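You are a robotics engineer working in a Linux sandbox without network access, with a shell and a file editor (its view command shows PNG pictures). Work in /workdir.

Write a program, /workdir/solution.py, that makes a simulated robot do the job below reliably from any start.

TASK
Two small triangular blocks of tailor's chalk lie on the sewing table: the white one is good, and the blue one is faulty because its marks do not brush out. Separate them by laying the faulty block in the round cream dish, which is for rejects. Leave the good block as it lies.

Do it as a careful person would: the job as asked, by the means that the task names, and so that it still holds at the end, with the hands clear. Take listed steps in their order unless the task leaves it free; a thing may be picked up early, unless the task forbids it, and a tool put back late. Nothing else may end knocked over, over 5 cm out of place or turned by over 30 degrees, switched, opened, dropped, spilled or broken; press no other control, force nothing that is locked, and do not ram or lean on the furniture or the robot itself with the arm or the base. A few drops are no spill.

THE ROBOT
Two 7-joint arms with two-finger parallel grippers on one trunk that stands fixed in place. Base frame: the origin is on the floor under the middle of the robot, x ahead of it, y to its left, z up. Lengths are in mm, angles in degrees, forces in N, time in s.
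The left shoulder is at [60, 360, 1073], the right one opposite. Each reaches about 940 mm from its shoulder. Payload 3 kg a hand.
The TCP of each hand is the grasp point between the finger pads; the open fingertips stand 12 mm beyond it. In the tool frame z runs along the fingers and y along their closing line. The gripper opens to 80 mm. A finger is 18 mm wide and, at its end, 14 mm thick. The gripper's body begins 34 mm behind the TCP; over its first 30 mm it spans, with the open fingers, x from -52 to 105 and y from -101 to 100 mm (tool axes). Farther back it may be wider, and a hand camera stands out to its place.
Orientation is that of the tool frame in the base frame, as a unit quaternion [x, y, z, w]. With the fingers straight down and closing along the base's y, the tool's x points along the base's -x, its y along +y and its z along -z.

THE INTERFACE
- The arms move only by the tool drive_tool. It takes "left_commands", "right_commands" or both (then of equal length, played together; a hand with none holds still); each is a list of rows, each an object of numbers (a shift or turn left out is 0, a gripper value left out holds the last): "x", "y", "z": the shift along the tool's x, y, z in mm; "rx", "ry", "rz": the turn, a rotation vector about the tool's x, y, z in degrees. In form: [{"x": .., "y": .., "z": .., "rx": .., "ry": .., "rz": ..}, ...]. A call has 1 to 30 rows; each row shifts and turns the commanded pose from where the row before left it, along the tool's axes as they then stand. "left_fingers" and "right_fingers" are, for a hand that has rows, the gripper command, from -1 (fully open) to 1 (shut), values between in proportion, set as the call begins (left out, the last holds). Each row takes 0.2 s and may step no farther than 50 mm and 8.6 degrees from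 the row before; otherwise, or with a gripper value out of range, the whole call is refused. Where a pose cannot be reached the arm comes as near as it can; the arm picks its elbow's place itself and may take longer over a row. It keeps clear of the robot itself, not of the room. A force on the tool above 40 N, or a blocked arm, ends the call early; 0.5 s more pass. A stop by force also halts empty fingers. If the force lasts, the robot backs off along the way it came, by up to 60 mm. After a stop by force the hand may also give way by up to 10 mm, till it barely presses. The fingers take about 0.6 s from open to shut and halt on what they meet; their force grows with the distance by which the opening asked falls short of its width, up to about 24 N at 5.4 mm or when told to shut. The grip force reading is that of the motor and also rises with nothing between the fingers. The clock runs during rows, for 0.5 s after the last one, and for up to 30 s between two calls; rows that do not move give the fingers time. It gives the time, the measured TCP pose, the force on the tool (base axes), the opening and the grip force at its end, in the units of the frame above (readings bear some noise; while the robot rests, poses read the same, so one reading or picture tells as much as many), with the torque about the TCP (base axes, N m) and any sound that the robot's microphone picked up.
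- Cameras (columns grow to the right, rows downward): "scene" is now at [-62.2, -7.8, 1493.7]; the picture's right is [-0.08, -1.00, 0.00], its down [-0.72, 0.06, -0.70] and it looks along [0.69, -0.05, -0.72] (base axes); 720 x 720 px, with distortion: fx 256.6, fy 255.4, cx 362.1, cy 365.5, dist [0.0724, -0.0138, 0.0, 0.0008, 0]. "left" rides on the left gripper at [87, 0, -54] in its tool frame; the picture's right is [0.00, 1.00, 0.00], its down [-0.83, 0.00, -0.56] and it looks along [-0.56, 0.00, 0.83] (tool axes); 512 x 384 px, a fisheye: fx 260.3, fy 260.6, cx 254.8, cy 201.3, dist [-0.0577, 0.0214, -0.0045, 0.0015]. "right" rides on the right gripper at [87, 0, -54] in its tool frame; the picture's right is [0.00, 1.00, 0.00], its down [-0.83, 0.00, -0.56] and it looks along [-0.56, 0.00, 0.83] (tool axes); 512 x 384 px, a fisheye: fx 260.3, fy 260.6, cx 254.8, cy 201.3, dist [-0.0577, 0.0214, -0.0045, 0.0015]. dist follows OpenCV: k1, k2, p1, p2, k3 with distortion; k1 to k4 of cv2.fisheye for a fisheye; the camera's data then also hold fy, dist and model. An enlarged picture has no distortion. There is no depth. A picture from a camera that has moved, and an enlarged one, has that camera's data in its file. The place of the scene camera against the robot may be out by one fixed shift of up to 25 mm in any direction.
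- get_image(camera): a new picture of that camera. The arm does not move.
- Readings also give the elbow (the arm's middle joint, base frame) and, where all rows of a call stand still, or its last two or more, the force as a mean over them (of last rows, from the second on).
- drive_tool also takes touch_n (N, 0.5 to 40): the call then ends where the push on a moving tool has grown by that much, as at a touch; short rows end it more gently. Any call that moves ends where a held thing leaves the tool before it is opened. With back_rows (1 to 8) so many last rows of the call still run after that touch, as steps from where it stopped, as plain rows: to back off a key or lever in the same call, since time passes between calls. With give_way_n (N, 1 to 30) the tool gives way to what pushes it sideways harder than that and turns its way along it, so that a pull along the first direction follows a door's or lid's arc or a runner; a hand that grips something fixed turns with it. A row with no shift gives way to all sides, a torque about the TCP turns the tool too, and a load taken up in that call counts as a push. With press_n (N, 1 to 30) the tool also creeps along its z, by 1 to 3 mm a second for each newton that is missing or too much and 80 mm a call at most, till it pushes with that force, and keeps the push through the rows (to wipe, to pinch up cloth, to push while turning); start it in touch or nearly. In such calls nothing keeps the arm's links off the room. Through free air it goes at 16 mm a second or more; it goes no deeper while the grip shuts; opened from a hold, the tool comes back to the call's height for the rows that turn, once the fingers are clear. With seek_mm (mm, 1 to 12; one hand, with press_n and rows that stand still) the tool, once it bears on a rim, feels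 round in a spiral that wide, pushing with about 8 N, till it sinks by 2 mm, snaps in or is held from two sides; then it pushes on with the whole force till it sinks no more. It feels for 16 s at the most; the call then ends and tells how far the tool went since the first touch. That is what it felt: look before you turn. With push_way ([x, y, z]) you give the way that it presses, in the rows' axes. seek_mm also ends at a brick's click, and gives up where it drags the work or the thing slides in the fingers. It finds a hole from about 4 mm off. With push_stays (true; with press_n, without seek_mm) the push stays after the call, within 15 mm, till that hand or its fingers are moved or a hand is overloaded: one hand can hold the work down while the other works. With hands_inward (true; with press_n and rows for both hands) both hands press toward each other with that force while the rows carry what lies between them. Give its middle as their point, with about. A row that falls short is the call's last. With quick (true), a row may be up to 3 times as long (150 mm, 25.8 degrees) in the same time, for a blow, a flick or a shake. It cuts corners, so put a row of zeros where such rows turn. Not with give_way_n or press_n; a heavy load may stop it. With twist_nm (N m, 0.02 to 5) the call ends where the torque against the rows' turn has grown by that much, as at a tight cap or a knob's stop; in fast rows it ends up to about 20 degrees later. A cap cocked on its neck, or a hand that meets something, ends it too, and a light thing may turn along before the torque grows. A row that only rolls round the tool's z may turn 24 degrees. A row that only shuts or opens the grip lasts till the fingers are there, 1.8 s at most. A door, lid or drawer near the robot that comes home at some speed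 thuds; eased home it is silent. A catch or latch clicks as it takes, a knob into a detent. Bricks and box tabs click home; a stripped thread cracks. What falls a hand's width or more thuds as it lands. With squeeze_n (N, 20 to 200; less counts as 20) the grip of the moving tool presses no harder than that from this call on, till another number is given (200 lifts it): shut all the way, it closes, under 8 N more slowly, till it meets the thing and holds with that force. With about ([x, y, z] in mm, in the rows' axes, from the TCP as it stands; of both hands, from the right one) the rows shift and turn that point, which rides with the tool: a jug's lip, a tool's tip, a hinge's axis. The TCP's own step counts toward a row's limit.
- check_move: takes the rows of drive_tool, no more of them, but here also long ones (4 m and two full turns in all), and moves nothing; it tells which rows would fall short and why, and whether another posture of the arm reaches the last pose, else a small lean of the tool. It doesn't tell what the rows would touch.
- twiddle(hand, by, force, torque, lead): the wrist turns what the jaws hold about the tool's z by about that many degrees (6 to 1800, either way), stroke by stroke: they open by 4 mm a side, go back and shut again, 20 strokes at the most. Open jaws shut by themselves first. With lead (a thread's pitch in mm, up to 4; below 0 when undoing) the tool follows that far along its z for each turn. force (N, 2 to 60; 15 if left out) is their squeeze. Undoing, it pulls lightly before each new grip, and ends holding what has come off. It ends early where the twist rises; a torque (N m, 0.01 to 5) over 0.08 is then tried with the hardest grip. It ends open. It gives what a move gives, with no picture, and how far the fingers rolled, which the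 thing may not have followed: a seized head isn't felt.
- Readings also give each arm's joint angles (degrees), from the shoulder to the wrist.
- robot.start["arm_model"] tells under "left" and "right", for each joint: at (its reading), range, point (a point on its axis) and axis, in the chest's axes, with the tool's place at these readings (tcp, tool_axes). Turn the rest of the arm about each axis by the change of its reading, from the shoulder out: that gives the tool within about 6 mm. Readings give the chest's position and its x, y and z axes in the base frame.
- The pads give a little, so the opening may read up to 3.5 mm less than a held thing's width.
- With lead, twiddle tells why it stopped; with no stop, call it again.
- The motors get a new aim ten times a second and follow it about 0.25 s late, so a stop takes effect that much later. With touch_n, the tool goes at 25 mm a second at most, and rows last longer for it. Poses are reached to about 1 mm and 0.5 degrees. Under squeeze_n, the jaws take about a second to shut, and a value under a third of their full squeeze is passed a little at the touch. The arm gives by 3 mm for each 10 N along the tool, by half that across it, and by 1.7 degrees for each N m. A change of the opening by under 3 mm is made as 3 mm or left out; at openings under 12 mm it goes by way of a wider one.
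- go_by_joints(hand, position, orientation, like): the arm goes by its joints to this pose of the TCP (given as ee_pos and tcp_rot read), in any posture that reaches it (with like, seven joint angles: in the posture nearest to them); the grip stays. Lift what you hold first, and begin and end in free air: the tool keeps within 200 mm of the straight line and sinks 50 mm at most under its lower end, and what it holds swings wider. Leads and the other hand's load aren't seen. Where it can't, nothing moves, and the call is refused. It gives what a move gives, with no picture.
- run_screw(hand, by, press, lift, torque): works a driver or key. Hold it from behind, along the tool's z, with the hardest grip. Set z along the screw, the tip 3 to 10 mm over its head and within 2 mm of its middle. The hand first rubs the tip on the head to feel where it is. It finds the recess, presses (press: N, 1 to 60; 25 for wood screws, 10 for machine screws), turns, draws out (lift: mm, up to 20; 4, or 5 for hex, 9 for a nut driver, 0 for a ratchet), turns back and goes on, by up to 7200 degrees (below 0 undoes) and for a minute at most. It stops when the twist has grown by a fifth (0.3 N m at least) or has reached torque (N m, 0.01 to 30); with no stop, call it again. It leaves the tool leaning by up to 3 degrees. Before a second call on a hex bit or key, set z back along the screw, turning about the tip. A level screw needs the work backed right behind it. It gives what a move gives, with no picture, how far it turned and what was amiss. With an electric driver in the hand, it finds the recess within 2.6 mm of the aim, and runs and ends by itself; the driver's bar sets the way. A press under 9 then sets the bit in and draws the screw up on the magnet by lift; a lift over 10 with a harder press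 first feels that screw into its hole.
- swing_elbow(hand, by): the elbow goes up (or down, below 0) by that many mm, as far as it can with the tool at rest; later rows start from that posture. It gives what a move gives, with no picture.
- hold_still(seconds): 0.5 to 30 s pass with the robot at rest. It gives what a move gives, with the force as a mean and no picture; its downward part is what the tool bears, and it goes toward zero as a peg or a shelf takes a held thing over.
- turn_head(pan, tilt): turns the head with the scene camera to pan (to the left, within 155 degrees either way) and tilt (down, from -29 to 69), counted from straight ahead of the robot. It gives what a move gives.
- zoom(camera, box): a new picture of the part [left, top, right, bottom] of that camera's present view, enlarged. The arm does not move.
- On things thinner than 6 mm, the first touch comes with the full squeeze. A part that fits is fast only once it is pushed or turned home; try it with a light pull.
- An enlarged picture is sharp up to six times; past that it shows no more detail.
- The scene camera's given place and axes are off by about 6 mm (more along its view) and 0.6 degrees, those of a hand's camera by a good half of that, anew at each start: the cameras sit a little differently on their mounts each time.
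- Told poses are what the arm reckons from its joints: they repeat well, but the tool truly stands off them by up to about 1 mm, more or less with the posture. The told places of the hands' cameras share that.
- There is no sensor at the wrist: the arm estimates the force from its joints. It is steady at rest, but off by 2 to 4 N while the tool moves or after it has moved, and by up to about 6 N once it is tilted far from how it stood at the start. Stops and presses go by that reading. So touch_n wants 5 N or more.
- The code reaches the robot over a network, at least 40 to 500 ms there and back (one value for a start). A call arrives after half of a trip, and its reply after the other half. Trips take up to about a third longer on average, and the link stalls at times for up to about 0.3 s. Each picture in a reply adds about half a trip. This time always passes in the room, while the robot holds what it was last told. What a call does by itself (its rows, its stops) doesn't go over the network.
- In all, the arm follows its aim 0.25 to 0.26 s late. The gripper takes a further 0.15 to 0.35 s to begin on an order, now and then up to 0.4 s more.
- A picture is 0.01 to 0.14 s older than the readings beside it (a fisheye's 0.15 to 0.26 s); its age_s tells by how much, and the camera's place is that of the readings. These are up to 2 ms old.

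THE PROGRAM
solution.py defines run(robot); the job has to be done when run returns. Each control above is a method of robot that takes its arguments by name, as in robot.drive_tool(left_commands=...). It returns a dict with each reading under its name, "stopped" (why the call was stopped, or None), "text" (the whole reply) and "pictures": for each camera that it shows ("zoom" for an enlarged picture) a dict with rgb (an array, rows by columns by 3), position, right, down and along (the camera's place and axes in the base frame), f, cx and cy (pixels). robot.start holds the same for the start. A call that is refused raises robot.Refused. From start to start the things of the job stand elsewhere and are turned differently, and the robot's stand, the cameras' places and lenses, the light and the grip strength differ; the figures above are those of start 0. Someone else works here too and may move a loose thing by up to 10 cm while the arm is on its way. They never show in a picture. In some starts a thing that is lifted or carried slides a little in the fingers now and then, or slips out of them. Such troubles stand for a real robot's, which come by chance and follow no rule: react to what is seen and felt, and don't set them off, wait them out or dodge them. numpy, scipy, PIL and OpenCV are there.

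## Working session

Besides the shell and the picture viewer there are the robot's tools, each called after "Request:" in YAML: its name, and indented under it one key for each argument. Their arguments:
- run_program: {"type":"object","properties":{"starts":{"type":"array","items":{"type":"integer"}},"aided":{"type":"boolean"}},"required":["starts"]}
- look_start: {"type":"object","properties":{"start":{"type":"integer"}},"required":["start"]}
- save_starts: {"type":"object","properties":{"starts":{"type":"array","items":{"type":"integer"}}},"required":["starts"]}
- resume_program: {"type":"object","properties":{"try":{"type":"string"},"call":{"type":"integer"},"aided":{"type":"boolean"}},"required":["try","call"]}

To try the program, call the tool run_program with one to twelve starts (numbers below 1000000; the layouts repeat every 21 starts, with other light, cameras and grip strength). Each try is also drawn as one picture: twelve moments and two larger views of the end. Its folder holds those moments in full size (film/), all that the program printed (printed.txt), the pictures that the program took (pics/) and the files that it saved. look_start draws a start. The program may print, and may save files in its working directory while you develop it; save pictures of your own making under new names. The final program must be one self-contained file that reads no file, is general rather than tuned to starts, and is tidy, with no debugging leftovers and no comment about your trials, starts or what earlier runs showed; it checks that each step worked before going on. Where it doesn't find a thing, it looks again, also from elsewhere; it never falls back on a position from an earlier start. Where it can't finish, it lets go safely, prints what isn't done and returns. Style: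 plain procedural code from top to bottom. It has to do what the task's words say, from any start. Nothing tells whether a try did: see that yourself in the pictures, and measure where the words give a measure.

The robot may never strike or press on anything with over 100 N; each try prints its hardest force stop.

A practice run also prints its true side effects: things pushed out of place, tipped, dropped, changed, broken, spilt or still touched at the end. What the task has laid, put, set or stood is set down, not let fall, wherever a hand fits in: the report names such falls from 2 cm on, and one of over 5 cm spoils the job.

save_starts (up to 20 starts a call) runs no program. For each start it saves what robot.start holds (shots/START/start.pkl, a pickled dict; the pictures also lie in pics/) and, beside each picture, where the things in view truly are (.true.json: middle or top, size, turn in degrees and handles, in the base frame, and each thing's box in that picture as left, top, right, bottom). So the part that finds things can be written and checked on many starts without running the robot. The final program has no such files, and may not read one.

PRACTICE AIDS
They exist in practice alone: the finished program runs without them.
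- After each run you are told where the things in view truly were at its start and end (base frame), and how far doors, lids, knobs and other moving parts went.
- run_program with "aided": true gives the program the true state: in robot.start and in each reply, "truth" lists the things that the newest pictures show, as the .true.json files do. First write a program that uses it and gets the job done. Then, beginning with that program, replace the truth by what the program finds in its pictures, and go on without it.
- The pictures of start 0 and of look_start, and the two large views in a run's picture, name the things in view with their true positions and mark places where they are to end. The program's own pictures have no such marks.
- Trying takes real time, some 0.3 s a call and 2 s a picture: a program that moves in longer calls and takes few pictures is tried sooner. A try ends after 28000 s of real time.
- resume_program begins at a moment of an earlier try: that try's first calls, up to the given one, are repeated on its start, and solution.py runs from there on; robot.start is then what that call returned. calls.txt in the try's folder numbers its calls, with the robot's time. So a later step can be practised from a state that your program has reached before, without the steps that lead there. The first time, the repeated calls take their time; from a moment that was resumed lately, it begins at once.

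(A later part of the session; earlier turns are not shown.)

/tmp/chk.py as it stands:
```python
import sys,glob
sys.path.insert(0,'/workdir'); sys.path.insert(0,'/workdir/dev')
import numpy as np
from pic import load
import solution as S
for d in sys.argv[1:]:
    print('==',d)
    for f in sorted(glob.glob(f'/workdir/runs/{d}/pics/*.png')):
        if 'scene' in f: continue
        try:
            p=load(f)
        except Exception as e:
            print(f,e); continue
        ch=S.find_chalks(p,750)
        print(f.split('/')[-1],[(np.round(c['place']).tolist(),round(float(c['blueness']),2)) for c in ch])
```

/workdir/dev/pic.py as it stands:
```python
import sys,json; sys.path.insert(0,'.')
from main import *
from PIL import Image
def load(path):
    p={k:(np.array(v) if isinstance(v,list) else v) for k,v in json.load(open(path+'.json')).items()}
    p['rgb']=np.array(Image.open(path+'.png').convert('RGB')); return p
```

View /workdir/runs/018_start423/film.png

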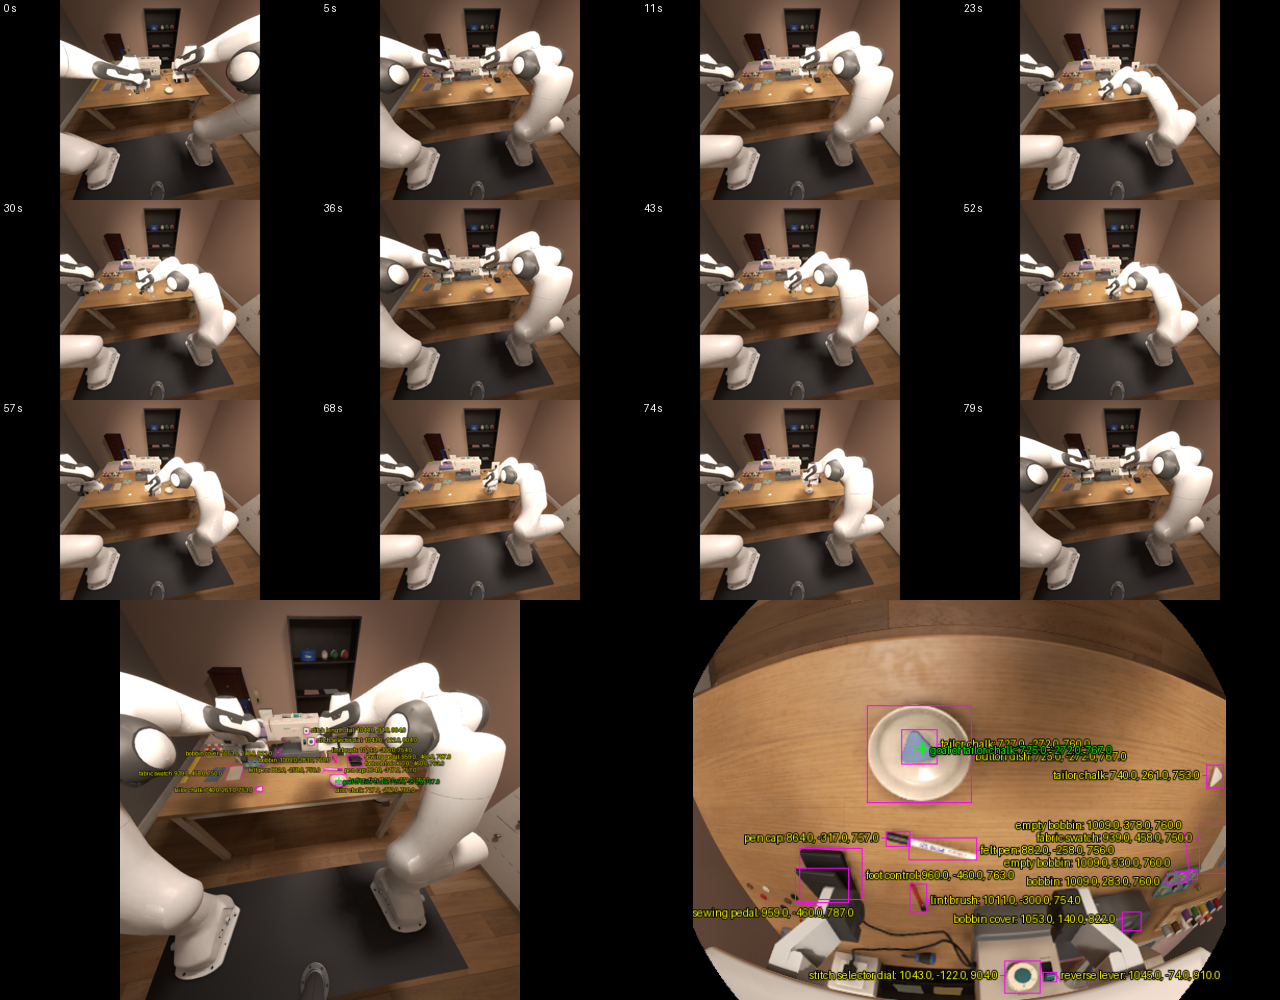

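```bash
cd /workdir && sed -i 's/p=load(f)/p=load(f[:-4])/' /tmp/chk.py && sed -i "s/if 'scene' in f: continue/if 'scene' in f or '000_' in f: continue/" /tmp/chk.py && python3 /tmp/chk.py 018_start420 018_start423 018_start427 018_start428 018_start429
```

```text
== 018_start420
003_left.png [([851.0, -13.0], 0.6), ([733.0, 87.0], 1.04)]
004_right.png [([733.0, 86.0], 0.95), ([848.0, -9.0], 0.59)]
010_left.png [([735.0, 89.0], 1.03), ([855.0, -12.0], 0.63)]
014_left.png [([703.0, 137.0], 1.05)]
020_left.png [([851.0, -13.0], 0.61), ([701.0, 130.0], 1.04)]
021_right.png [([848.0, -9.0], 0.58), ([700.0, 128.0], 0.95)]
026_left.png [([703.0, 132.0], 1.03), ([856.0, -13.0], 0.63)]
030_left.png [([706.0, 133.0], 1.01), ([867.0, -18.0], 0.6)]
034_left.png [([708.0, 134.0], 0.92), ([873.0, -21.0], 0.6)]
039_left.png [([864.0, -1.0], 0.51)]
053_left.png [([851.0, -13.0], 0.61), ([704.0, -128.0], 1.06)]
054_right.png [([848.0, -8.0], 0.59), ([706.0, -112.0], 1.07)]
== 018_start423
003_left.png [([730.0, 259.0], 0.48), ([634.0, 37.0], 1.05)]
004_right.png [([643.0, 35.0], 1.05), ([743.0, 260.0], 0.44)]
010_right.png [([643.0, 33.0], 1.09), ([743.0, 261.0], 0.51)]
014_right.png []
018_right.png []
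026_left.png [([641.0, -46.0], 1.03), ([731.0, 259.0], 0.48)]
027_right.png [([650.0, -49.0], 1.08), ([742.0, 260.0], 0.44)]
032_right.png [([649.0, -51.0], 1.11)]
035_right.png [([651.0, -51.0], 1.03)]
039_right.png [([652.0, -50.0], 0.94)]
044_right.png []
057_left.png [([731.0, 259.0], 0.48)]
058_right.png [([742.0, 260.0], 0.44), ([732.0, -280.0], 1.07)]
== 018_start427
003_left.png [([697.0, 22.0], 1.02), ([869.0, 369.0], 0.46)]
004_right.png [([698.0, 12.0], 1.07), ([882.0, 377.0], 0.44)]
009_right.png [([695.0, 10.0], 1.06), ([879.0, 371.0], 0.5)]
013_right.png [([719.0, -76.0], 1.07)]
018_left.png [([724.0, -63.0], 1.0), ([869.0, 369.0], 0.46)]
019_right.png [([724.0, -78.0], 1.09), ([880.0, 375.0], 0.43)]
024_right.png [([722.0, -77.0], 1.05)]
028_right.png [([721.0, -77.0], 1.02)]
032_right.png [([720.0, -77.0], 0.95)]
037_right.png []
049_left.png [([869.0, 369.0], 0.46)]
050_right.png [([880.0, 375.0], 0.43), ([749.0, -353.0], 1.09)]
== 018_start428
003_left.png [([624.0, 252.0], 1.06), ([737.0, 334.0], 0.46)]
004_right.png []
010_left.png [([627.0, 253.0], 1.04), ([742.0, 336.0], 0.49)]
014_left.png [([638.0, 185.0], 1.04), ([752.0, 342.0], 0.49)]
019_left.png [([736.0, 333.0], 0.45), ([631.0, 185.0], 1.07)]
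020_right.png [([630.0, 195.0], 0.99)]
025_left.png [([634.0, 187.0], 1.05)]
029_left.png [([637.0, 187.0], 1.06)]
033_left.png [([639.0, 188.0], 0.93)]
039_left.png []
052_left.png [([736.0, 334.0], 0.45), ([796.0, 95.0], 1.05)]
053_right.png [([793.0, 116.0], 1.02)]
== 018_start429
003_left.png [([655.0, 310.0], 1.0), ([848.0, 301.0], 0.47)]
004_right.png [([854.0, 300.0], 0.42)]
009_left.png [([655.0, 312.0], 1.07), ([847.0, 304.0], 0.51)]
013_left.png [([654.0, 311.0], 1.12)]
017_left.png [([654.0, 312.0], 1.06)]
022_left.png [([846.0, 298.0], 0.47)]
035_left.png [([848.0, 301.0], 0.49), ([704.0, 3.0], 0.99)]
036_right.png [([706.0, 0.0], 1.01), ([854.0, 300.0], 0.42)]
041_right.png [([706.0, 1.0], 1.1), ([853.0, 299.0], 0.5)]
045_right.png [([706.0, 1.0], 1.1)]
049_right.png [([706.0, 1.0], 1.03)]
054_right.png []
067_left.png [([848.0, 302.0], 0.46), ([788.0, -137.0], 1.01)]
069_right.png [([854.0, 300.0], 0.42), ([789.0, -130.0], 1.04)]
```

Request:
run_program:
  starts: [426,432,433,434,435,436,437,438,439,507,513,519]

```text
start 426: the program ran to its end; ended at 48 s after 29 calls; force stops 0; side effects: none; picture: runs/019_start426/film.png
truly, at the start (base frame, mm): tailor chalk middle [852.0, 230.0, 753.0], turned -136.0 degrees; button dish middle [817.0, 22.0, 767.0], turned 95.0 degrees; tailor chalk middle [685.0, 342.0, 753.0], turned 10.0 degrees
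truly, at the end (base frame, mm): tailor chalk middle [822.0, 13.0, 760.0], turned -146.0 degrees; button dish middle [817.0, 22.0, 767.0], turned 95.0 degrees; tailor chalk middle [685.0, 342.0, 753.0], turned 10.0 degrees; pen cap middle [914.0, -267.0, 757.0], turned -18.0 degrees; felt pen middle [932.0, -209.0, 756.0], turned -18.0 degrees; sewing pedal middle [1009.0, -410.0, 787.0], turned to -0.0 degrees (shut 0.0, open 12.0); foot control middle [1010.0, -410.0, 763.0], turned -90.0 degrees; stitch selector dial middle [1093.0, -72.0, 904.0], turned to 60.0 degrees (shut 0.0, open 180.0); stitch length dial middle [1094.0, -41.0, 984.0], turned to 100.0 degrees (shut 0.0, open 200.0); lint brush middle [1061.0, -250.0, 754.0], turned 10.0 degrees; bobbin cover middle [1103.0, 190.0, 822.0], slid to 0.0 (shut 0.0, open 32.0); bobbin middle [1059.0, 332.0, 760.0], turned -90.0 degrees
truly, parts that move: sewing pedal turns from 0 (shut) to 12 (open) degrees: -0 at the start, -0 to -0 on the way, -0 at the end; stitch selector dial turns from 0 (shut) to 180 (open) degrees: 60 at the start, 60 to 60 on the way, 60 at the end; stitch length dial turns from 0 (shut) to 200 (open) degrees: 100 at the start, 100 to 100 on the way, 100 at the end; bobbin cover slides from 0 (shut) to 32 (open) mm: 0 at the start, 0 to 0 on the way, 0 at the end; needle bar slides from 0 (shut) to 26 (open) mm: 0 at the start, 0 to 0 on the way, 0 at the end; presser foot slides from 0 (shut) to 9 (open) mm: 8 at the start, 8 to 8 on the way, 8 at the end; accessory drawer slides from 0 (shut) to 95 (open) mm: 0 at the start, 0 to 0 on the way, 0 at the end; reverse lever slides from 0 (shut) to 20 (open) mm: -0 at the start, -0 to -0 on the way, -0 at the end
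Done: the blue block lies in the dish.

start 432: the program ran to its end; ended at 69 s after 41 calls; force stops 0; side effects: none; picture: runs/019_start432/film.png
truly, at the start (base frame, mm): tailor chalk middle [744.0, -203.0, 753.0], turned 109.0 degrees; button dish middle [659.0, -366.0, 767.0], turned -114.0 degrees; tailor chalk middle [801.0, -42.0, 753.0], turned -75.0 degrees
truly, at the end (base frame, mm): tailor chalk middle [654.0, -371.0, 760.0], turned 119.0 degrees; button dish middle [659.0, -366.0, 767.0], turned -114.0 degrees; tailor chalk middle [801.0, -42.0, 753.0], turned -75.0 degrees; pen cap middle [864.0, -267.0, 757.0], turned -18.0 degrees; felt pen middle [882.0, -209.0, 756.0], turned -18.0 degrees; sewing pedal middle [959.0, -410.0, 787.0], turned to -0.0 degrees (shut 0.0, open 12.0); stitch selector dial middle [1043.0, -72.0, 904.0], turned to 60.0 degrees (shut 0.0, open 180.0); stitch length dial middle [1044.0, -41.0, 984.0], turned to 100.0 degrees (shut 0.0, open 200.0); bobbin cover middle [1053.0, 190.0, 822.0], slid to 0.0 (shut 0.0, open 32.0); foot control middle [960.0, -410.0, 763.0], turned -90.0 degrees; lint brush middle [1011.0, -250.0, 754.0], turned 10.0 degrees; bobbin middle [1009.0, 332.0, 760.0], turned -90.0 degrees; reverse lever middle [1045.0, -24.0, 910.0], slid to -0.0 (shut 0.0, open 20.0); needle bar middle [1101.0, 189.0, 884.0], slid to 0.0 (shut 0.0, open 26.0); empty bobbin middle [1009.0, 380.0, 760.0], turned -90.0 degrees; handwheel middle [1117.0, -154.0, 987.0], turned to -0.0 degrees (shut 0.0, open 360.0)
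truly, parts that move: bobbin cover slides from 0 (shut) to 32 (open) mm: 0 at the start, 0 to 0 on the way, 0 at the end; reverse lever slides from 0 (shut) to 20 (open) mm: -0 at the start, -0 to -0 on the way, -0 at the end; stitch length dial turns from 0 (shut) to 200 (open) degrees: 100 at the start, 100 to 100 on the way, 100 at the end; presser foot slides from 0 (shut) to 9 (open) mm: 8 at the start, 8 to 8 on the way, 8 at the end; sewing pedal turns from 0 (shut) to 12 (open) degrees: -0 at the start, -0 to -0 on the way, -0 at the end; stitch selector dial turns from 0 (shut) to 180 (open) degrees: 60 at the start, 60 to 60 on the way, 60 at the end; handwheel turns from 0 (shut) to 360 (open) degrees: -0 at the start, -0 to -0 on the way, -0 at the end; needle bar slides from 0 (shut) to 26 (open) mm: 0 at the start, 0 to 0 on the way, 0 at the end
Done: the blue block lies in the dish.

start 433: the program ran to its end; ended at 93 s after 47 calls; force stops 0; side effects: none; picture: runs/019_start433/film.png
truly, at the start (base frame, mm): tailor chalk middle [873.0, 333.0, 753.0], turned -96.0 degrees; button dish middle [737.0, -34.0, 767.0], turned 143.0 degrees; tailor chalk middle [745.0, 494.0, 753.0], turned 134.0 degrees
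truly, at the end (base frame, mm): tailor chalk middle [744.0, -38.0, 760.0], turned -89.0 degrees; button dish middle [737.0, -35.0, 767.0], turned 144.0 degrees; tailor chalk middle [745.0, 494.0, 753.0], turned 134.0 degrees; pen cap middle [914.0, -267.0, 757.0], turned -18.0 degrees; felt pen middle [932.0, -209.0, 756.0], turned -18.0 degrees; sewing pedal middle [1009.0, -410.0, 787.0], turned to -0.0 degrees (shut 0.0, open 12.0); foot control middle [1010.0, -410.0, 763.0], turned -90.0 degrees; stitch selector dial middle [1093.0, -72.0, 904.0], turned to 60.0 degrees (shut 0.0, open 180.0); stitch length dial middle [1094.0, -41.0, 984.0], turned to 100.0 degrees (shut 0.0, open 200.0); lint brush middle [1061.0, -250.0, 754.0], turned 10.0 degrees; bobbin cover middle [1103.0, 190.0, 822.0], slid to 0.0 (shut 0.0, open 32.0); bobbin middle [1059.0, 332.0, 760.0], turned -90.0 degrees
truly, parts that move: sewing pedal turns from 0 (shut) to 12 (open) degrees: -0 at the start, -0 to -0 on the way, -0 at the end; stitch selector dial turns from 0 (shut) to 180 (open) degrees: 60 at the start, 60 to 60 on the way, 60 at the end; stitch length dial turns from 0 (shut) to 200 (open) degrees: 100 at the start, 100 to 100 on the way, 100 at the end; bobbin cover slides from 0 (shut) to 32 (open) mm: 0 at the start, 0 to 0 on the way, 0 at the end; needle bar slides from 0 (shut) to 26 (open) mm: 0 at the start, 0 to 0 on the way, 0 at the end; presser foot slides from 0 (shut) to 9 (open) mm: 8 at the start, 8 to 8 on the way, 8 at the end; feed dog slides from -3 (shut) to 3 (open) mm: -0 at the start, -0 to -0 on the way, -0 at the end; accessory drawer slides from 0 (shut) to 95 (open) mm: 0 at the start, 0 to 0 on the way, 0 at the end
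Done: the blue block lies in the dish.

start 434: the program ran to its end; ended at 51 s after 29 calls; force stops 0; side effects: none; picture: runs/019_start434/film.png
truly, at the start (base frame, mm): tailor chalk middle [712.0, 102.0, 753.0], turned -17.0 degrees; button dish middle [704.0, -129.0, 767.0], turned 120.0 degrees; tailor chalk middle [788.0, 41.0, 753.0], turned -125.0 degrees
truly, at the end (base frame, mm): tailor chalk middle [705.0, -130.0, 760.0], turned -9.0 degrees; button dish middle [704.0, -129.0, 767.0], turned 120.0 degrees; tailor chalk middle [788.0, 41.0, 753.0], turned -125.0 degrees; pen cap middle [914.0, -317.0, 757.0], turned -18.0 degrees; felt pen middle [932.0, -258.0, 756.0], turned -18.0 degrees; stitch length dial middle [1094.0, -91.0, 984.0], turned to 100.0 degrees (shut 0.0, open 200.0); stitch selector dial middle [1093.0, -122.0, 904.0], turned to 60.0 degrees (shut 0.0, open 180.0); reverse lever middle [1095.0, -74.0, 910.0], slid to -0.0 (shut 0.0, open 20.0); bobbin middle [1059.0, 283.0, 760.0], turned -90.0 degrees; sewing pedal middle [1009.0, -460.0, 787.0], turned to -0.0 degrees (shut 0.0, open 12.0); empty bobbin middle [1059.0, 330.0, 760.0], turned -90.0 degrees; fabric swatch middle [989.0, 458.0, 750.0], its own corners [[906.0, 501.0, 750.0], [912.0, 413.0, 750.0], [1071.0, 417.0, 750.0], [1065.0, 505.0, 750.0]], 100% lying open; lint brush middle [1061.0, -300.0, 754.0], turned 10.0 degrees
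truly, parts that move: stitch length dial turns from 0 (shut) to 200 (open) degrees: 100 at the start, 100 to 100 on the way, 100 at the end; stitch selector dial turns from 0 (shut) to 180 (open) degrees: 60 at the start, 60 to 60 on the way, 60 at the end; reverse lever slides from 0 (shut) to 20 (open) mm: -0 at the start, -0 to -0 on the way, -0 at the end; sewing pedal turns from 0 (shut) to 12 (open) degrees: -0 at the start, -0 to -0 on the way, -0 at the end; bobbin cover slides from 0 (shut) to 32 (open) mm: 0 at the start, 0 to 0 on the way, 0 at the end; accessory drawer slides from 0 (shut) to 95 (open) mm: 0 at the start, 0 to 0 on the way, 0 at the end; needle bar slides from 0 (shut) to 26 (open) mm: 0 at the start, 0 to 0 on the way, 0 at the end
Done: the blue block lies in the dish.

start 435: the program ran to its end; ended at 61 s after 30 calls; force stops 0; side effects: none; picture: runs/019_start435/film.png
truly, at the start (base frame, mm): tailor chalk middle [839.0, 224.0, 753.0], turned -132.0 degrees; button dish middle [765.0, 54.0, 767.0], turned -160.0 degrees; tailor chalk middle [621.0, 450.0, 753.0], turned -73.0 degrees
truly, at the end (base frame, mm): tailor chalk middle [771.0, 44.0, 760.0], turned -144.0 degrees; button dish middle [765.0, 54.0, 767.0], turned -160.0 degrees; tailor chalk middle [621.0, 450.0, 753.0], turned -73.0 degrees; felt pen middle [882.0, -308.0, 756.0], turned -18.0 degrees; pen cap middle [864.0, -367.0, 757.0], turned -18.0 degrees; stitch length dial middle [1044.0, -141.0, 984.0], turned to 100.0 degrees (shut 0.0, open 200.0); stitch selector dial middle [1043.0, -172.0, 904.0], turned to 60.0 degrees (shut 0.0, open 180.0); reverse lever middle [1045.0, -124.0, 910.0], slid to -0.0 (shut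 0.0, open 20.0); stitch width dial middle [1071.0, -143.0, 1020.0], turned to 0.0 degrees (shut 0.0, open 88.0); fabric swatch middle [939.0, 408.0, 750.0], its own corners [[856.0, 451.0, 750.0], [862.0, 363.0, 750.0], [1021.0, 367.0, 750.0], [1015.0, 455.0, 750.0]], 100% lying open; bobbin middle [1009.0, 233.0, 760.0], turned -90.0 degrees; empty bobbin middle [1009.0, 280.0, 760.0], turned -90.0 degrees; empty bobbin middle [1009.0, 328.0, 760.0], turned -90.0 degrees; thread tension dial middle [1071.0, 54.0, 1020.0], turned to 41.1 degrees (shut 0.0, open 110.0); bobbin tray middle [1030.0, 280.0, 756.0], turned -90.0 degrees; handwheel middle [1117.0, -253.0, 987.0], turned to -0.0 degrees (shut 0.0, open 360.0)
truly, parts that move: stitch length dial turns from 0 (shut) to 200 (open) degrees: 100 at the start, 100 to 100 on the way, 100 at the end; stitch selector dial turns from 0 (shut) to 180 (open) degrees: 60 at the start, 60 to 60 on the way, 60 at the end; reverse lever slides from 0 (shut) to 20 (open) mm: -0 at the start, -0 to -0 on the way, -0 at the end; stitch width dial turns from 0 (shut) to 88 (open) degrees: 0 at the start, 0 to 0 on the way, 0 at the end; handwheel turns from 0 (shut) to 360 (open) degrees: -0 at the start, -0 to -0 on the way, -0 at the end; needle position dial turns from 0 (shut) to 48 (open) degrees: 24 at the start, 24 to 24 on the way, 24 at the end; sewing pedal turns from 0 (shut) to 12 (open) degrees: -0 at the start, -0 to -0 on the way, -0 at the end; thread tension dial turns from 0 (shut) to 110 (open) degrees: 41.1 at the start, 41.1 to 41.1 on the way, 41.1 at the end
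Done: the blue block lies in the dish.

start 436: the program ran to its end; ended at 106 s after 66 calls; force stops 0; side effects: none; picture: runs/019_start436/film.png
truly, at the start (base frame, mm): tailor chalk middle [746.0, 70.0, 753.0], turned -17.0 degrees; button dish middle [700.0, -221.0, 767.0], turned -113.0 degrees; tailor chalk middle [720.0, 145.0, 753.0], turned -100.0 degrees; pen cap middle [914.0, -317.0, 757.0], turned -18.0 degrees
truly, at the end (base frame, mm): tailor chalk middle [700.0, -220.0, 760.0], turned -18.0 degrees; button dish middle [700.0, -221.0, 767.0], turned -113.0 degrees; tailor chalk middle [720.0, 145.0, 753.0], turned -100.0 degrees; pen cap middle [914.0, -317.0, 757.0], turned -18.0 degrees; felt pen middle [932.0, -258.0, 756.0], turned -18.0 degrees; stitch length dial middle [1094.0, -91.0, 984.0], turned to 100.0 degrees (shut 0.0, open 200.0); stitch selector dial middle [1093.0, -122.0, 904.0], turned to 60.0 degrees (shut 0.0, open 180.0); reverse lever middle [1095.0, -74.0, 910.0], slid to -0.0 (shut 0.0, open 20.0); bobbin middle [1059.0, 283.0, 760.0], turned -90.0 degrees; sewing pedal middle [1009.0, -460.0, 787.0], turned to -0.0 degrees (shut 0.0, open 12.0); empty bobbin middle [1059.0, 330.0, 760.0], turned -90.0 degrees; fabric swatch middle [989.0, 458.0, 750.0], its own corners [[906.0, 501.0, 750.0], [912.0, 413.0, 750.0], [1071.0, 417.0, 750.0], [1065.0, 505.0, 750.0]], 100% lying open; lint brush middle [1061.0, -300.0, 754.0], turned 10.0 degrees
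truly, parts that move: stitch length dial turns from 0 (shut) to 200 (open) degrees: 100 at the start, 100 to 100 on the way, 100 at the end; stitch selector dial turns from 0 (shut) to 180 (open) degrees: 60 at the start, 60 to 60 on the way, 60 at the end; reverse lever slides from 0 (shut) to 20 (open) mm: -0 at the start, -0 to -0 on the way, -0 at the end; sewing pedal turns from 0 (shut) to 12 (open) degrees: -0 at the start, -0 to -0 on the way, -0 at the end; bobbin cover slides from 0 (shut) to 32 (open) mm: 0 at the start, 0 to 0 on the way, 0 at the end; accessory drawer slides from 0 (shut) to 95 (open) mm: 0 at the start, 0 to 0 on the way, 0 at the end; needle bar slides from 0 (shut) to 26 (open) mm: 0 at the start, 0 to 0 on the way, 0 at the end; presser foot slides from 0 (shut) to 9 (open) mm: 8 at the start, 8 to 8 on the way, 8 at the end
Done: the blue block lies in the dish.

start 437: the program ran to its end; ended at 47 s after 29 calls; force stops 0; side effects: none; picture: runs/019_start437/film.png
truly, at the start (base frame, mm): tailor chalk middle [748.0, -55.0, 753.0], turned 152.0 degrees; button dish middle [779.0, -249.0, 767.0], turned 120.0 degrees; tailor chalk middle [828.0, -63.0, 753.0], turned -83.0 degrees
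truly, at the end (base frame, mm): tailor chalk middle [781.0, -249.0, 760.0], turned 159.0 degrees; button dish middle [779.0, -249.0, 767.0], turned 120.0 degrees; tailor chalk middle [828.0, -63.0, 753.0], turned -83.0 degrees; pen cap middle [914.0, -267.0, 757.0], turned -18.0 degrees; felt pen middle [932.0, -208.0, 756.0], turned -18.0 degrees; sewing pedal middle [1009.0, -410.0, 787.0], turned to -0.0 degrees (shut 0.0, open 12.0); foot control middle [1010.0, -410.0, 763.0], turned -90.0 degrees; stitch selector dial middle [1093.0, -72.0, 904.0], turned to 60.0 degrees (shut 0.0, open 180.0); stitch length dial middle [1094.0, -41.0, 984.0], turned to 100.0 degrees (shut 0.0, open 200.0); lint brush middle [1061.0, -250.0, 754.0], turned 10.0 degrees; bobbin cover middle [1103.0, 190.0, 822.0], slid to 0.0 (shut 0.0, open 32.0); bobbin middle [1059.0, 333.0, 760.0], turned -90.0 degrees
truly, parts that move: bobbin cover slides from 0 (shut) to 32 (open) mm: 0 at the start, 0 to 0 on the way, 0 at the end; sewing pedal turns from 0 (shut) to 12 (open) degrees: -0 at the start, -0 to -0 on the way, -0 at the end; stitch selector dial turns from 0 (shut) to 180 (open) degrees: 60 at the start, 60 to 60 on the way, 60 at the end; stitch length dial turns from 0 (shut) to 200 (open) degrees: 100 at the start, 100 to 100 on the way, 100 at the end; reverse lever slides from 0 (shut) to 20 (open) mm: -0 at the start, -0 to -0 on the way, -0 at the end; accessory drawer slides from 0 (shut) to 95 (open) mm: 0 at the start, 0 to 0 on the way, 0 at the end; power switch slides from 0 (shut) to 9 (open) mm: -0 at the start, -0 to -0 on the way, -0 at the end; handwheel turns from 0 (shut) to 360 (open) degrees: -0 at the start, -0 to -0 on the way, -0 at the end
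Done: the blue block lies in the dish.

start 438: the program ran to its end; ended at 126 s after 76 calls; force stops 0; side effects: none; picture: runs/019_start438/film.png
truly, at the start (base frame, mm): tailor chalk middle [721.0, -4.0, 753.0], turned 84.0 degrees; button dish middle [667.0, -297.0, 767.0], turned -87.0 degrees; tailor chalk middle [670.0, 115.0, 753.0], turned 13.0 degrees
truly, at the end (base frame, mm): tailor chalk middle [662.0, -304.0, 760.0], turned 125.0 degrees; button dish middle [667.0, -297.0, 767.0], turned -87.0 degrees; tailor chalk middle [670.0, 115.0, 753.0], turned 13.0 degrees; pen cap middle [864.0, -317.0, 757.0], turned -18.0 degrees; felt pen middle [882.0, -258.0, 756.0], turned -18.0 degrees; stitch length dial middle [1044.0, -91.0, 984.0], turned to 100.0 degrees (shut 0.0, open 200.0); stitch selector dial middle [1043.0, -122.0, 904.0], turned to 60.0 degrees (shut 0.0, open 180.0); reverse lever middle [1045.0, -74.0, 910.0], slid to -0.0 (shut 0.0, open 20.0); thread tension dial middle [1071.0, 104.0, 1020.0], turned to 41.1 degrees (shut 0.0, open 110.0); stitch width dial middle [1071.0, -93.0, 1020.0], turned to 0.0 degrees (shut 0.0, open 88.0); bobbin middle [1009.0, 283.0, 760.0], turned -90.0 degrees; empty bobbin middle [1009.0, 330.0, 760.0], turned -90.0 degrees; bobbin cover middle [1053.0, 140.0, 822.0], slid to 0.0 (shut 0.0, open 32.0); lint brush middle [1011.0, -300.0, 754.0], turned 10.0 degrees; sewing pedal middle [959.0, -460.0, 787.0], turned to -0.0 degrees (shut 0.0, open 12.0); fabric swatch middle [939.0, 458.0, 750.0], its own corners [[856.0, 501.0, 750.0], [862.0, 413.0, 750.0], [1021.0, 417.0, 750.0], [1015.0, 505.0, 750.0]], 100% lying open
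truly, parts that move: bobbin cover slides from 0 (shut) to 32 (open) mm: 0 at the start, 0 to 0 on the way, 0 at the end; needle position dial turns from 0 (shut) to 48 (open) degrees: 24 at the start, 24 to 24 on the way, 24 at the end; stitch length dial turns from 0 (shut) to 200 (open) degrees: 100 at the start, 100 to 100 on the way, 100 at the end; stitch selector dial turns from 0 (shut) to 180 (open) degrees: 60 at the start, 60 to 60 on the way, 60 at the end; reverse lever slides from 0 (shut) to 20 (open) mm: -0 at the start, -0 to -0 on the way, -0 at the end; stitch width dial turns from 0 (shut) to 88 (open) degrees: 0 at the start, 0 to 0 on the way, 0 at the end; sewing pedal turns from 0 (shut) to 12 (open) degrees: -0 at the start, -0 to -0 on the way, -0 at the end; handwheel turns from 0 (shut) to 360 (open) degrees: -0 at the start, -0 to -0 on the way, -0 at the end
Done: the blue block lies in the dish.

start 439: the program ran to its end; ended at 48 s after 29 calls; force stops 0; side effects: none; picture: runs/019_start439/film.png
truly, at the start (base frame, mm): tailor chalk middle [881.0, 336.0, 753.0], turned -38.0 degrees; button dish middle [719.0, 19.0, 767.0], turned -149.0 degrees; tailor chalk middle [679.0, 389.0, 753.0], turned -63.0 degrees; felt pen middle [932.0, -258.0, 756.0], turned -18.0 degrees; pen cap middle [914.0, -317.0, 757.0], turned -18.0 degrees; stitch selector dial middle [1093.0, -122.0, 904.0], turned to 60.0 degrees (shut 0.0, open 180.0)
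truly, at the end (base frame, mm): tailor chalk middle [720.0, 27.0, 760.0], turned -27.0 degrees; button dish middle [719.0, 19.0, 767.0], turned -149.0 degrees; tailor chalk middle [679.0, 389.0, 753.0], turned -63.0 degrees; pen cap middle [914.0, -317.0, 757.0], turned -18.0 degrees; felt pen middle [932.0, -258.0, 756.0], turned -18.0 degrees; stitch length dial middle [1094.0, -91.0, 984.0], turned to 100.0 degrees (shut 0.0, open 200.0); stitch selector dial middle [1093.0, -122.0, 904.0], turned to 60.0 degrees (shut 0.0, open 180.0); reverse lever middle [1095.0, -74.0, 910.0], slid to -0.0 (shut 0.0, open 20.0); bobbin middle [1059.0, 283.0, 760.0], turned -90.0 degrees; sewing pedal middle [1009.0, -460.0, 787.0], turned to -0.0 degrees (shut 0.0, open 12.0); empty bobbin middle [1059.0, 330.0, 760.0], turned -90.0 degrees; fabric swatch middle [989.0, 458.0, 750.0], its own corners [[906.0, 501.0, 750.0], [912.0, 413.0, 750.0], [1071.0, 417.0, 750.0], [1065.0, 505.0, 750.0]], 100% lying open; lint brush middle [1061.0, -300.0, 754.0], turned 10.0 degrees
truly, parts that move: stitch selector dial turns from 0 (shut) to 180 (open) degrees: 60 at the start, 60 to 60 on the way, 60 at the end; reverse lever slides from 0 (shut) to 20 (open) mm: -0 at the start, -0 to -0 on the way, -0 at the end; sewing pedal turns from 0 (shut) to 12 (open) degrees: -0 at the start, -0 to -0 on the way, -0 at the end; bobbin cover slides from 0 (shut) to 32 (open) mm: 0 at the start, 0 to 0 on the way, 0 at the end; presser foot slides from 0 (shut) to 9 (open) mm: 8 at the start, 8 to 8 on the way, 8 at the end; needle bar slides from 0 (shut) to 26 (open) mm: 0 at the start, 0 to 0 on the way, 0 at the end; feed dog slides from -3 (shut) to 3 (open) mm: -0 at the start, -0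 to -0 on the way, -0 at the end; accessory drawer slides from 0 (shut) to 95 (open) mm: 0 at the start, 0 to 0 on the way, 0 at the end
Done: the blue block lies in the dish.

start 507: the program ran to its end; ended at 50 s after 31 calls; force stops 0; side effects: none; picture: runs/019_start507/film.png
truly, at the start (base frame, mm): tailor chalk middle [641.0, 40.0, 753.0], turned -28.0 degrees; button dish middle [725.0, -272.0, 767.0], turned -12.0 degrees; tailor chalk middle [740.0, 261.0, 753.0], turned -113.0 degrees
truly, at the end (base frame, mm): tailor chalk middle [725.0, -273.0, 760.0], turned -22.0 degrees; button dish middle [725.0, -272.0, 767.0], turned -12.0 degrees; tailor chalk middle [740.0, 261.0, 753.0], turned -113.0 degrees; pen cap middle [864.0, -317.0, 757.0], turned -18.0 degrees; felt pen middle [882.0, -258.0, 756.0], turned -18.0 degrees; stitch length dial middle [1044.0, -91.0, 984.0], turned to 100.0 degrees (shut 0.0, open 200.0); stitch selector dial middle [1043.0, -122.0, 904.0], turned to 60.0 degrees (shut 0.0, open 180.0); reverse lever middle [1045.0, -74.0, 910.0], slid to -0.0 (shut 0.0, open 20.0); bobbin middle [1009.0, 283.0, 760.0], turned -90.0 degrees; empty bobbin middle [1009.0, 330.0, 760.0], turned -90.0 degrees; bobbin cover middle [1053.0, 140.0, 822.0], slid to 0.0 (shut 0.0, open 32.0); lint brush middle [1011.0, -300.0, 754.0], turned 10.0 degrees; sewing pedal middle [959.0, -460.0, 787.0], turned to -0.0 degrees (shut 0.0, open 12.0); fabric swatch middle [939.0, 458.0, 750.0], its own corners [[856.0, 501.0, 750.0], [862.0, 413.0, 750.0], [1021.0, 417.0, 750.0], [1015.0, 505.0, 750.0]], 100% lying open; handwheel middle [1117.0, -203.0, 987.0], turned to -0.0 degrees (shut 0.0, open 360.0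); empty bobbin middle [1009.0, 378.0, 760.0], turned -90.0 degrees
truly, parts that move: bobbin cover slides from 0 (shut) to 32 (open) mm: 0 at the start, 0 to 0 on the way, 0 at the end; presser foot slides from 0 (shut) to 9 (open) mm: 8 at the start, 8 to 8 on the way, 8 at the end; stitch length dial turns from 0 (shut) to 200 (open) degrees: 100 at the start, 100 to 100 on the way, 100 at the end; stitch selector dial turns from 0 (shut) to 180 (open) degrees: 60 at the start, 60 to 60 on the way, 60 at the end; reverse lever slides from 0 (shut) to 20 (open) mm: -0 at the start, -0 to -0 on the way, -0 at the end; sewing pedal turns from 0 (shut) to 12 (open) degrees: -0 at the start, -0 to -0 on the way, -0 at the end; handwheel turns from 0 (shut) to 360 (open) degrees: -0 at the start, -0 to -0 on the way, -0 at the end; power switch slides from 0 (shut) to 9 (open) mm: -0 at the start, -0 to -0 on the way, -0 at the end
Done: the blue block lies in the dish.

start 513: the program ran to its end; ended at 106 s after 54 calls; force stops 0; side effects: none; picture: runs/019_start513/film.png
truly, at the start (base frame, mm): tailor chalk middle [662.0, 314.0, 753.0], turned -67.0 degrees; button dish middle [786.0, -131.0, 767.0], turned -125.0 degrees; tailor chalk middle [857.0, 304.0, 753.0], turned -88.0 degrees
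truly, at the end (base frame, mm): tailor chalk middle [794.0, -125.0, 760.0], turned -73.0 degrees; button dish middle [786.0, -131.0, 767.0], turned -125.0 degrees; tailor chalk middle [857.0, 304.0, 753.0], turned -88.0 degrees; pen cap middle [914.0, -317.0, 757.0], turned -18.0 degrees; felt pen middle [932.0, -259.0, 756.0], turned -18.0 degrees; stitch length dial middle [1094.0, -91.0, 984.0], turned to 100.0 degrees (shut 0.0, open 200.0); stitch selector dial middle [1093.0, -122.0, 904.0], turned to 60.0 degrees (shut 0.0, open 180.0); reverse lever middle [1095.0, -74.0, 910.0], slid to -0.0 (shut 0.0, open 20.0); bobbin middle [1059.0, 282.0, 760.0], turned -90.0 degrees; sewing pedal middle [1009.0, -460.0, 787.0], turned to -0.0 degrees (shut 0.0, open 12.0); empty bobbin middle [1059.0, 330.0, 760.0], turned -90.0 degrees; fabric swatch middle [989.0, 458.0, 750.0], its own corners [[906.0, 501.0, 750.0], [912.0, 413.0, 750.0], [1071.0, 416.0, 750.0], [1065.0, 505.0, 750.0]], 100% lying open; lint brush middle [1061.0, -300.0, 754.0], turned 10.0 degrees
truly, parts that move: stitch length dial turns from 0 (shut) to 200 (open) degrees: 100 at the start, 100 to 100 on the way, 100 at the end; stitch selector dial turns from 0 (shut) to 180 (open) degrees: 60 at the start, 60 to 60 on the way, 60 at the end; reverse lever slides from 0 (shut) to 20 (open) mm: -0 at the start, -0 to -0 on the way, -0 at the end; sewing pedal turns from 0 (shut) to 12 (open) degrees: -0 at the start, -0 to -0 on the way, -0 at the end; bobbin cover slides from 0 (shut) to 32 (open) mm: 0 at the start, 0 to 0 on the way, 0 at the end; accessory drawer slides from 0 (shut) to 95 (open) mm: 0 at the start, 0 to 0 on the way, 0 at the end; handwheel turns from 0 (shut) to 360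 (open) degrees: -0 at the start, -0 to -0 on the way, -0 at the end
Done: the blue block lies in the dish.

start 519: the program ran to its end; ended at 55 s after 29 calls; force stops 0; side effects: none; picture: runs/019_start519/film.png
truly, at the start (base frame, mm): tailor chalk middle [839.0, 224.0, 753.0], turned -133.0 degrees; button dish middle [765.0, 54.0, 767.0], turned -160.0 degrees; tailor chalk middle [621.0, 450.0, 753.0], turned -73.0 degrees
truly, at the end (base frame, mm): tailor chalk middle [774.0, 43.0, 760.0], turned -143.0 degrees; button dish middle [765.0, 54.0, 767.0], turned -160.0 degrees; tailor chalk middle [621.0, 450.0, 753.0], turned -73.0 degrees; felt pen middle [882.0, -309.0, 756.0], turned -18.0 degrees; pen cap middle [864.0, -367.0, 757.0], turned -18.0 degrees; stitch length dial middle [1044.0, -141.0, 984.0], turned to 100.0 degrees (shut 0.0, open 200.0); stitch selector dial middle [1043.0, -172.0, 904.0], turned to 60.0 degrees (shut 0.0, open 180.0); reverse lever middle [1045.0, -124.0, 910.0], slid to -0.0 (shut 0.0, open 20.0); stitch width dial middle [1071.0, -144.0, 1020.0], turned to 0.0 degrees (shut 0.0, open 88.0); fabric swatch middle [939.0, 408.0, 750.0], its own corners [[856.0, 451.0, 750.0], [862.0, 363.0, 750.0], [1021.0, 366.0, 750.0], [1015.0, 455.0, 750.0]], 100% lying open; bobbin middle [1009.0, 232.0, 760.0], turned -90.0 degrees; empty bobbin middle [1009.0, 280.0, 760.0], turned -90.0 degrees; empty bobbin middle [1009.0, 328.0, 760.0], turned -90.0 degrees; thread tension dial middle [1071.0, 54.0, 1020.0], turned to 41.1 degrees (shut 0.0, open 110.0); bobbin tray middle [1030.0, 280.0, 756.0], turned -90.0 degrees; lint brush middle [1011.0, -350.0, 754.0], turned 10.0 degrees
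truly, parts that move: stitch length dial turns from 0 (shut) to 200 (open) degrees: 100 at the start, 100 to 100 on the way, 100 at the end; stitch selector dial turns from 0 (shut) to 180 (open) degrees: 60 at the start, 60 to 60 on the way, 60 at the end; reverse lever slides from 0 (shut) to 20 (open) mm: -0 at the start, -0 to -0 on the way, -0 at the end; handwheel turns from 0 (shut) to 360 (open) degrees: -0 at the start, -0 to -0 on the way, -0 at the end; needle position dial turns from 0 (shut) to 48 (open) degrees: 24 at the start, 24 to 24 on the way, 24 at the end; sewing pedal turns from 0 (shut) to 12 (open) degrees: -0 at the start, -0 to -0 on the way, -0 at the end; thread tension dial turns from 0 (shut) to 110 (open) degrees: 41.1 at the start, 41.1 to 41.1 on the way, 41.1 at the end; bobbin cover slides from 0 (shut) to 32 (open) mm: 0 at the start, 0 to 0 on the way, 0 at the end
Done: the blue block lies in the dish.
```

```bash
cd /workdir && python3 /tmp/chk.py 019_start432 019_start433 019_start436 019_start438 019_start513; for s in 432 433 436 438; do echo "== $s"; awk '{printf "%s:%s%s ", $1,$2,($4=="get_image"?"(img)":"")}' runs/019_start$s/calls.txt; echo; done; cat runs/019_start433/pics/$(ls runs/019_start433/pics | grep json | sed -n 8p)
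```

```text
== 019_start432
004_left.png [([792.0, -51.0], 0.61), ([740.0, -210.0], 1.03)]
005_right.png [([749.0, -202.0], 1.11), ([797.0, -46.0], 0.49)]
010_right.png [([749.0, -201.0], 1.1), ([796.0, -46.0], 0.49)]
014_right.png [([793.0, -50.0], 0.48), ([731.0, -257.0], 1.09)]
019_left.png [([792.0, -50.0], 0.6)]
020_right.png [([732.0, -260.0], 1.11), ([797.0, -46.0], 0.49)]
026_right.png [([732.0, -261.0], 1.1), ([796.0, -49.0], 0.49)]
029_right.png [([731.0, -260.0], 0.99)]
033_right.png [([729.0, -259.0], 1.01)]
038_right.png [([790.0, -56.0], 0.48)]
050_left.png [([793.0, -50.0], 0.62)]
052_right.png [([796.0, -46.0], 0.49), ([662.0, -370.0], 1.1)]
== 019_start433
003_left.png [([746.0, 501.0], 0.44), ([869.0, 337.0], 1.02)]
005_right.png [([863.0, 324.0], 0.92)]
010_left.png [([744.0, 502.0], 0.41), ([869.0, 336.0], 1.01)]
014_left.png [([871.0, 337.0], 0.97)]
018_left.png [([873.0, 338.0], 0.98)]
027_left.png [([747.0, 501.0], 0.45), ([830.0, 227.0], 0.97)]
028_right.png [([824.0, 217.0], 0.91)]
033_left.png [([745.0, 504.0], 0.43), ([830.0, 227.0], 0.98)]
037_left.png [([832.0, 228.0], 0.87)]
041_left.png [([833.0, 229.0], 0.86)]
046_left.png []
060_left.png [([746.0, 501.0], 0.45), ([744.0, -45.0], 1.01)]
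061_right.png [([739.0, -38.0], 1.02)]
== 019_start436
003_left.png [([714.0, 144.0], 0.53), ([742.0, 64.0], 1.03)]
004_right.png [([719.0, 148.0], 0.5), ([748.0, 66.0], 1.03)]
009_right.png [([719.0, 147.0], 0.61), ([748.0, 65.0], 1.0)]
013_right.png [([722.0, 150.0], 0.52), ([849.0, 33.0], 1.09)]
019_left.png [([714.0, 144.0], 0.51), ([832.0, 36.0], 1.02)]
020_right.png [([719.0, 148.0], 0.5), ([838.0, 38.0], 1.04)]
025_left.png [([833.0, 38.0], 1.02)]
028_left.png [([834.0, 38.0], 1.03)]
032_left.png [([835.0, 39.0], 1.01)]
037_left.png []
050_left.png [([697.0, -6.0], 1.02), ([713.0, 144.0], 0.51)]
051_right.png [([702.0, -4.0], 1.05), ([719.0, 148.0], 0.51)]
056_right.png [([703.0, -6.0], 1.02), ([720.0, 148.0], 0.55)]
059_right.png [([705.0, -6.0], 0.98)]
063_right.png [([706.0, -6.0], 0.93)]
068_right.png []
080_left.png [([714.0, 144.0], 0.57), ([697.0, -238.0], 1.03)]
081_right.png [([719.0, 148.0], 0.51), ([702.0, -225.0], 1.09)]
== 019_start438
004_left.png [([732.0, -10.0], 0.99), ([678.0, 105.0], 0.59)]
005_right.png [([668.0, 120.0], 0.49), ([721.0, 0.0], 1.06)]
010_right.png [([668.0, 116.0], 0.47), ([722.0, -5.0], 1.03)]
014_right.png [([669.0, 123.0], 0.47), ([799.0, 48.0], 1.03)]
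019_left.png [([802.0, 41.0], 1.03), ([679.0, 105.0], 0.5)]
020_right.png [([668.0, 120.0], 0.55), ([791.0, 51.0], 1.0)]
025_right.png [([790.0, 45.0], 1.09), ([665.0, 114.0], 0.48)]
029_right.png [([794.0, 46.0], 0.93)]
033_right.png [([796.0, 49.0], 0.93)]
041_left.png [([803.0, 34.0], 1.02), ([678.0, 105.0], 0.49)]
042_right.png [([668.0, 119.0], 0.51), ([793.0, 44.0], 1.0)]
047_right.png [([792.0, 40.0], 1.1)]
051_right.png [([795.0, 40.0], 0.98)]
055_right.png [([798.0, 41.0], 0.98)]
064_left.png [([770.0, -40.0], 1.04), ([678.0, 105.0], 0.51)]
065_right.png [([668.0, 119.0], 0.54), ([759.0, -29.0], 1.06)]
070_right.png [([666.0, 118.0], 0.47), ([759.0, -33.0], 1.07)]
073_right.png [([762.0, -32.0], 1.07)]
077_right.png [([764.0, -32.0], 0.93)]
082_right.png []
094_left.png [([678.0, 105.0], 0.49)]
095_right.png [([668.0, 120.0], 0.52), ([661.0, -303.0], 1.04)]
== 019_start513
003_left.png [([658.0, 313.0], 1.03), ([851.0, 304.0], 0.47)]
004_right.png [([854.0, 310.0], 0.42)]
010_left.png [([658.0, 313.0], 1.1), ([848.0, 304.0], 0.49)]
014_left.png [([657.0, 313.0], 1.11)]
018_left.png [([656.0, 313.0], 1.04)]
023_left.png [([851.0, 302.0], 0.47)]
037_left.png [([705.0, 7.0], 1.01), ([851.0, 304.0], 0.48)]
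038_right.png [([705.0, 3.0], 1.05), ([854.0, 310.0], 0.42)]
043_right.png [([706.0, 1.0], 1.09), ([856.0, 309.0], 0.47)]
047_right.png [([707.0, 0.0], 1.09)]
051_right.png [([707.0, 0.0], 0.99)]
056_right.png []
069_left.png [([851.0, 304.0], 0.48), ([792.0, -129.0], 1.03)]
070_right.png [([854.0, 311.0], 0.42), ([794.0, -125.0], 1.08)]
== 432
1:2.4 2:5.0 3:5.2(img) 4:5.6(img) 5:11.3 6:12.5 7:14.6 8:14.8(img) 9:16.9 10:19.3 11:19.5(img) 12:22.1 13:24.0 14:26.8 15:27.0(img) 16:27.2(img) 17:30.7 18:32.0 19:33.9 20:34.1(img) 21:36.2 22:38.6 23:38.8(img) 24:43.0 25:44.0 26:44.2(img) 27:46.3 28:48.0 29:50.3 30:50.4(img) 31:51.9 32:53.9 33:57.6 34:58.7 35:60.3 36:61.8 37:63.7 38:65.8 39:68.6 40:68.7(img) 41:69.0(img) 
== 433
1:2.3 2:4.8 3:5.2(img) 4:5.9(img) 5:11.9 6:13.2 7:15.7 8:16.1(img) 9:18.5 10:21.1 11:21.5(img) 12:26.5 13:27.7 14:28.1(img) 15:30.5 16:32.4 17:34.6 18:36.7 19:39.0 20:42.1 21:42.4(img) 22:43.0(img) 23:46.6 24:48.2 25:50.6 26:51.0(img) 27:53.4 28:56.0 29:56.4(img) 30:61.1 31:62.4 32:62.7(img) 33:65.5 34:67.4 35:71.3 36:71.7(img) 37:73.4 38:75.7 39:79.3 40:80.6 41:82.1 42:83.8 43:85.9 44:89.0 45:91.8 46:92.2(img) 47:92.7(img) 
== 436
1:1.4 2:3.3 3:3.4(img) 4:3.6(img) 5:9.0 6:10.2 7:13.1 8:13.2(img) 9:15.0 10:17.6 11:17.6(img) 12:20.0 13:22.8 14:25.5 15:25.6(img) 16:25.6(img) 17:28.9 18:30.1 19:32.5 20:32.5(img) 21:34.4 22:36.7 23:36.8(img) 24:41.1 25:42.1 26:42.1(img) 27:44.4 28:46.0 29:48.4 30:48.5(img) 31:49.7 32:52.0 33:55.9 34:56.8 35:58.3 36:59.8 37:61.6 38:64.0 39:66.7 40:66.8(img) 41:66.8(img) 42:70.0 43:71.2 44:73.7 45:73.8(img) 46:75.7 47:78.0 48:78.1(img) 49:82.3 50:83.3 51:83.3(img) 52:85.2 53:86.8 54:90.0 55:90.0(img) 56:91.3 57:93.2 58:96.4 59:97.4 60:98.6 61:99.9 62:101.7 63:103.5 64:106.2 65:106.2(img) 66:106.3(img) 
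== 438
1:3.0 2:5.5 3:5.6(img) 4:5.9(img) 5:11.6 6:12.7 7:15.1 8:15.2(img) 9:17.1 10:19.5 11:19.6(img) 12:22.1 13:24.4 14:27.1 15:27.2(img) 16:27.3(img) 17:30.6 18:31.7 19:34.5 20:34.6(img) 21:36.5 22:38.9 23:38.9(img) 24:42.4 25:43.3 26:43.4(img) 27:45.3 28:46.7 29:48.5 30:51.2 31:54.0 32:54.0(img) 33:54.1(img) 34:57.4 35:58.5 36:62.1 37:62.2(img) 38:64.8 39:67.2 40:67.3(img) 41:71.5 42:72.4 43:72.5(img) 44:74.6 45:76.2 46:78.2 47:79.9 48:82.1 49:84.8 50:84.9(img) 51:85.0(img) 52:88.2 53:89.4 54:92.0 55:92.0(img) 56:93.9 57:96.3 58:96.3(img) 59:100.5 60:101.5 61:101.5(img) 62:103.4 63:105.0 64:108.8 65:108.9(img) 66:110.2 67:112.3 68:115.3 69:116.3 70:117.8 71:119.2 72:121.0 73:122.8 74:125.5 75:125.5(img) 76:125.7(img) 
{"position": [781.1, 300.0, 803.7], "right": [-0.4091, 0.9124, 0.0007], "down": [0.6666, 0.2984, 0.683], "along": [0.623, 0.2799, -0.7304], "f": 260.3, "cx": 254.8, "cy": 201.3, "fy": 260.6, "dist": [-0.0577, 0.0214, -0.0045, 0.0015], "model": "fisheye", "age_s": 0.17}
```

```bash
cd /workdir && cat > /tmp/sheet.py <<'EOF'
import sys,glob
from PIL import Image, ImageDraw
d=sys.argv[1]
fs=[f for f in sorted(glob.glob(f'/workdir/runs/{d}/pics/*.png')) if '/000_' not in f]
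W,H=320,240; C=5; R=(len(fs)+C-1)//C
im=Image.new('RGB',(W*C,H*R))
for i,f in enumerate(fs):
    t=Image.open(f).convert('RGB').resize((W,H)); ImageDraw.Draw(t).text((3,3),f.split('/')[-1],fill=(255,255,0))
    im.paste(t,((i%C)*W,(i//C)*H))
im.save(f'/tmp/sheet_{d}.png')
EOF
for s in 433 436 438; do python3 /tmp/sheet.py 019_start$s; done; python3 /tmp/sheet.py 018_start423
```

```text
(no output)
```

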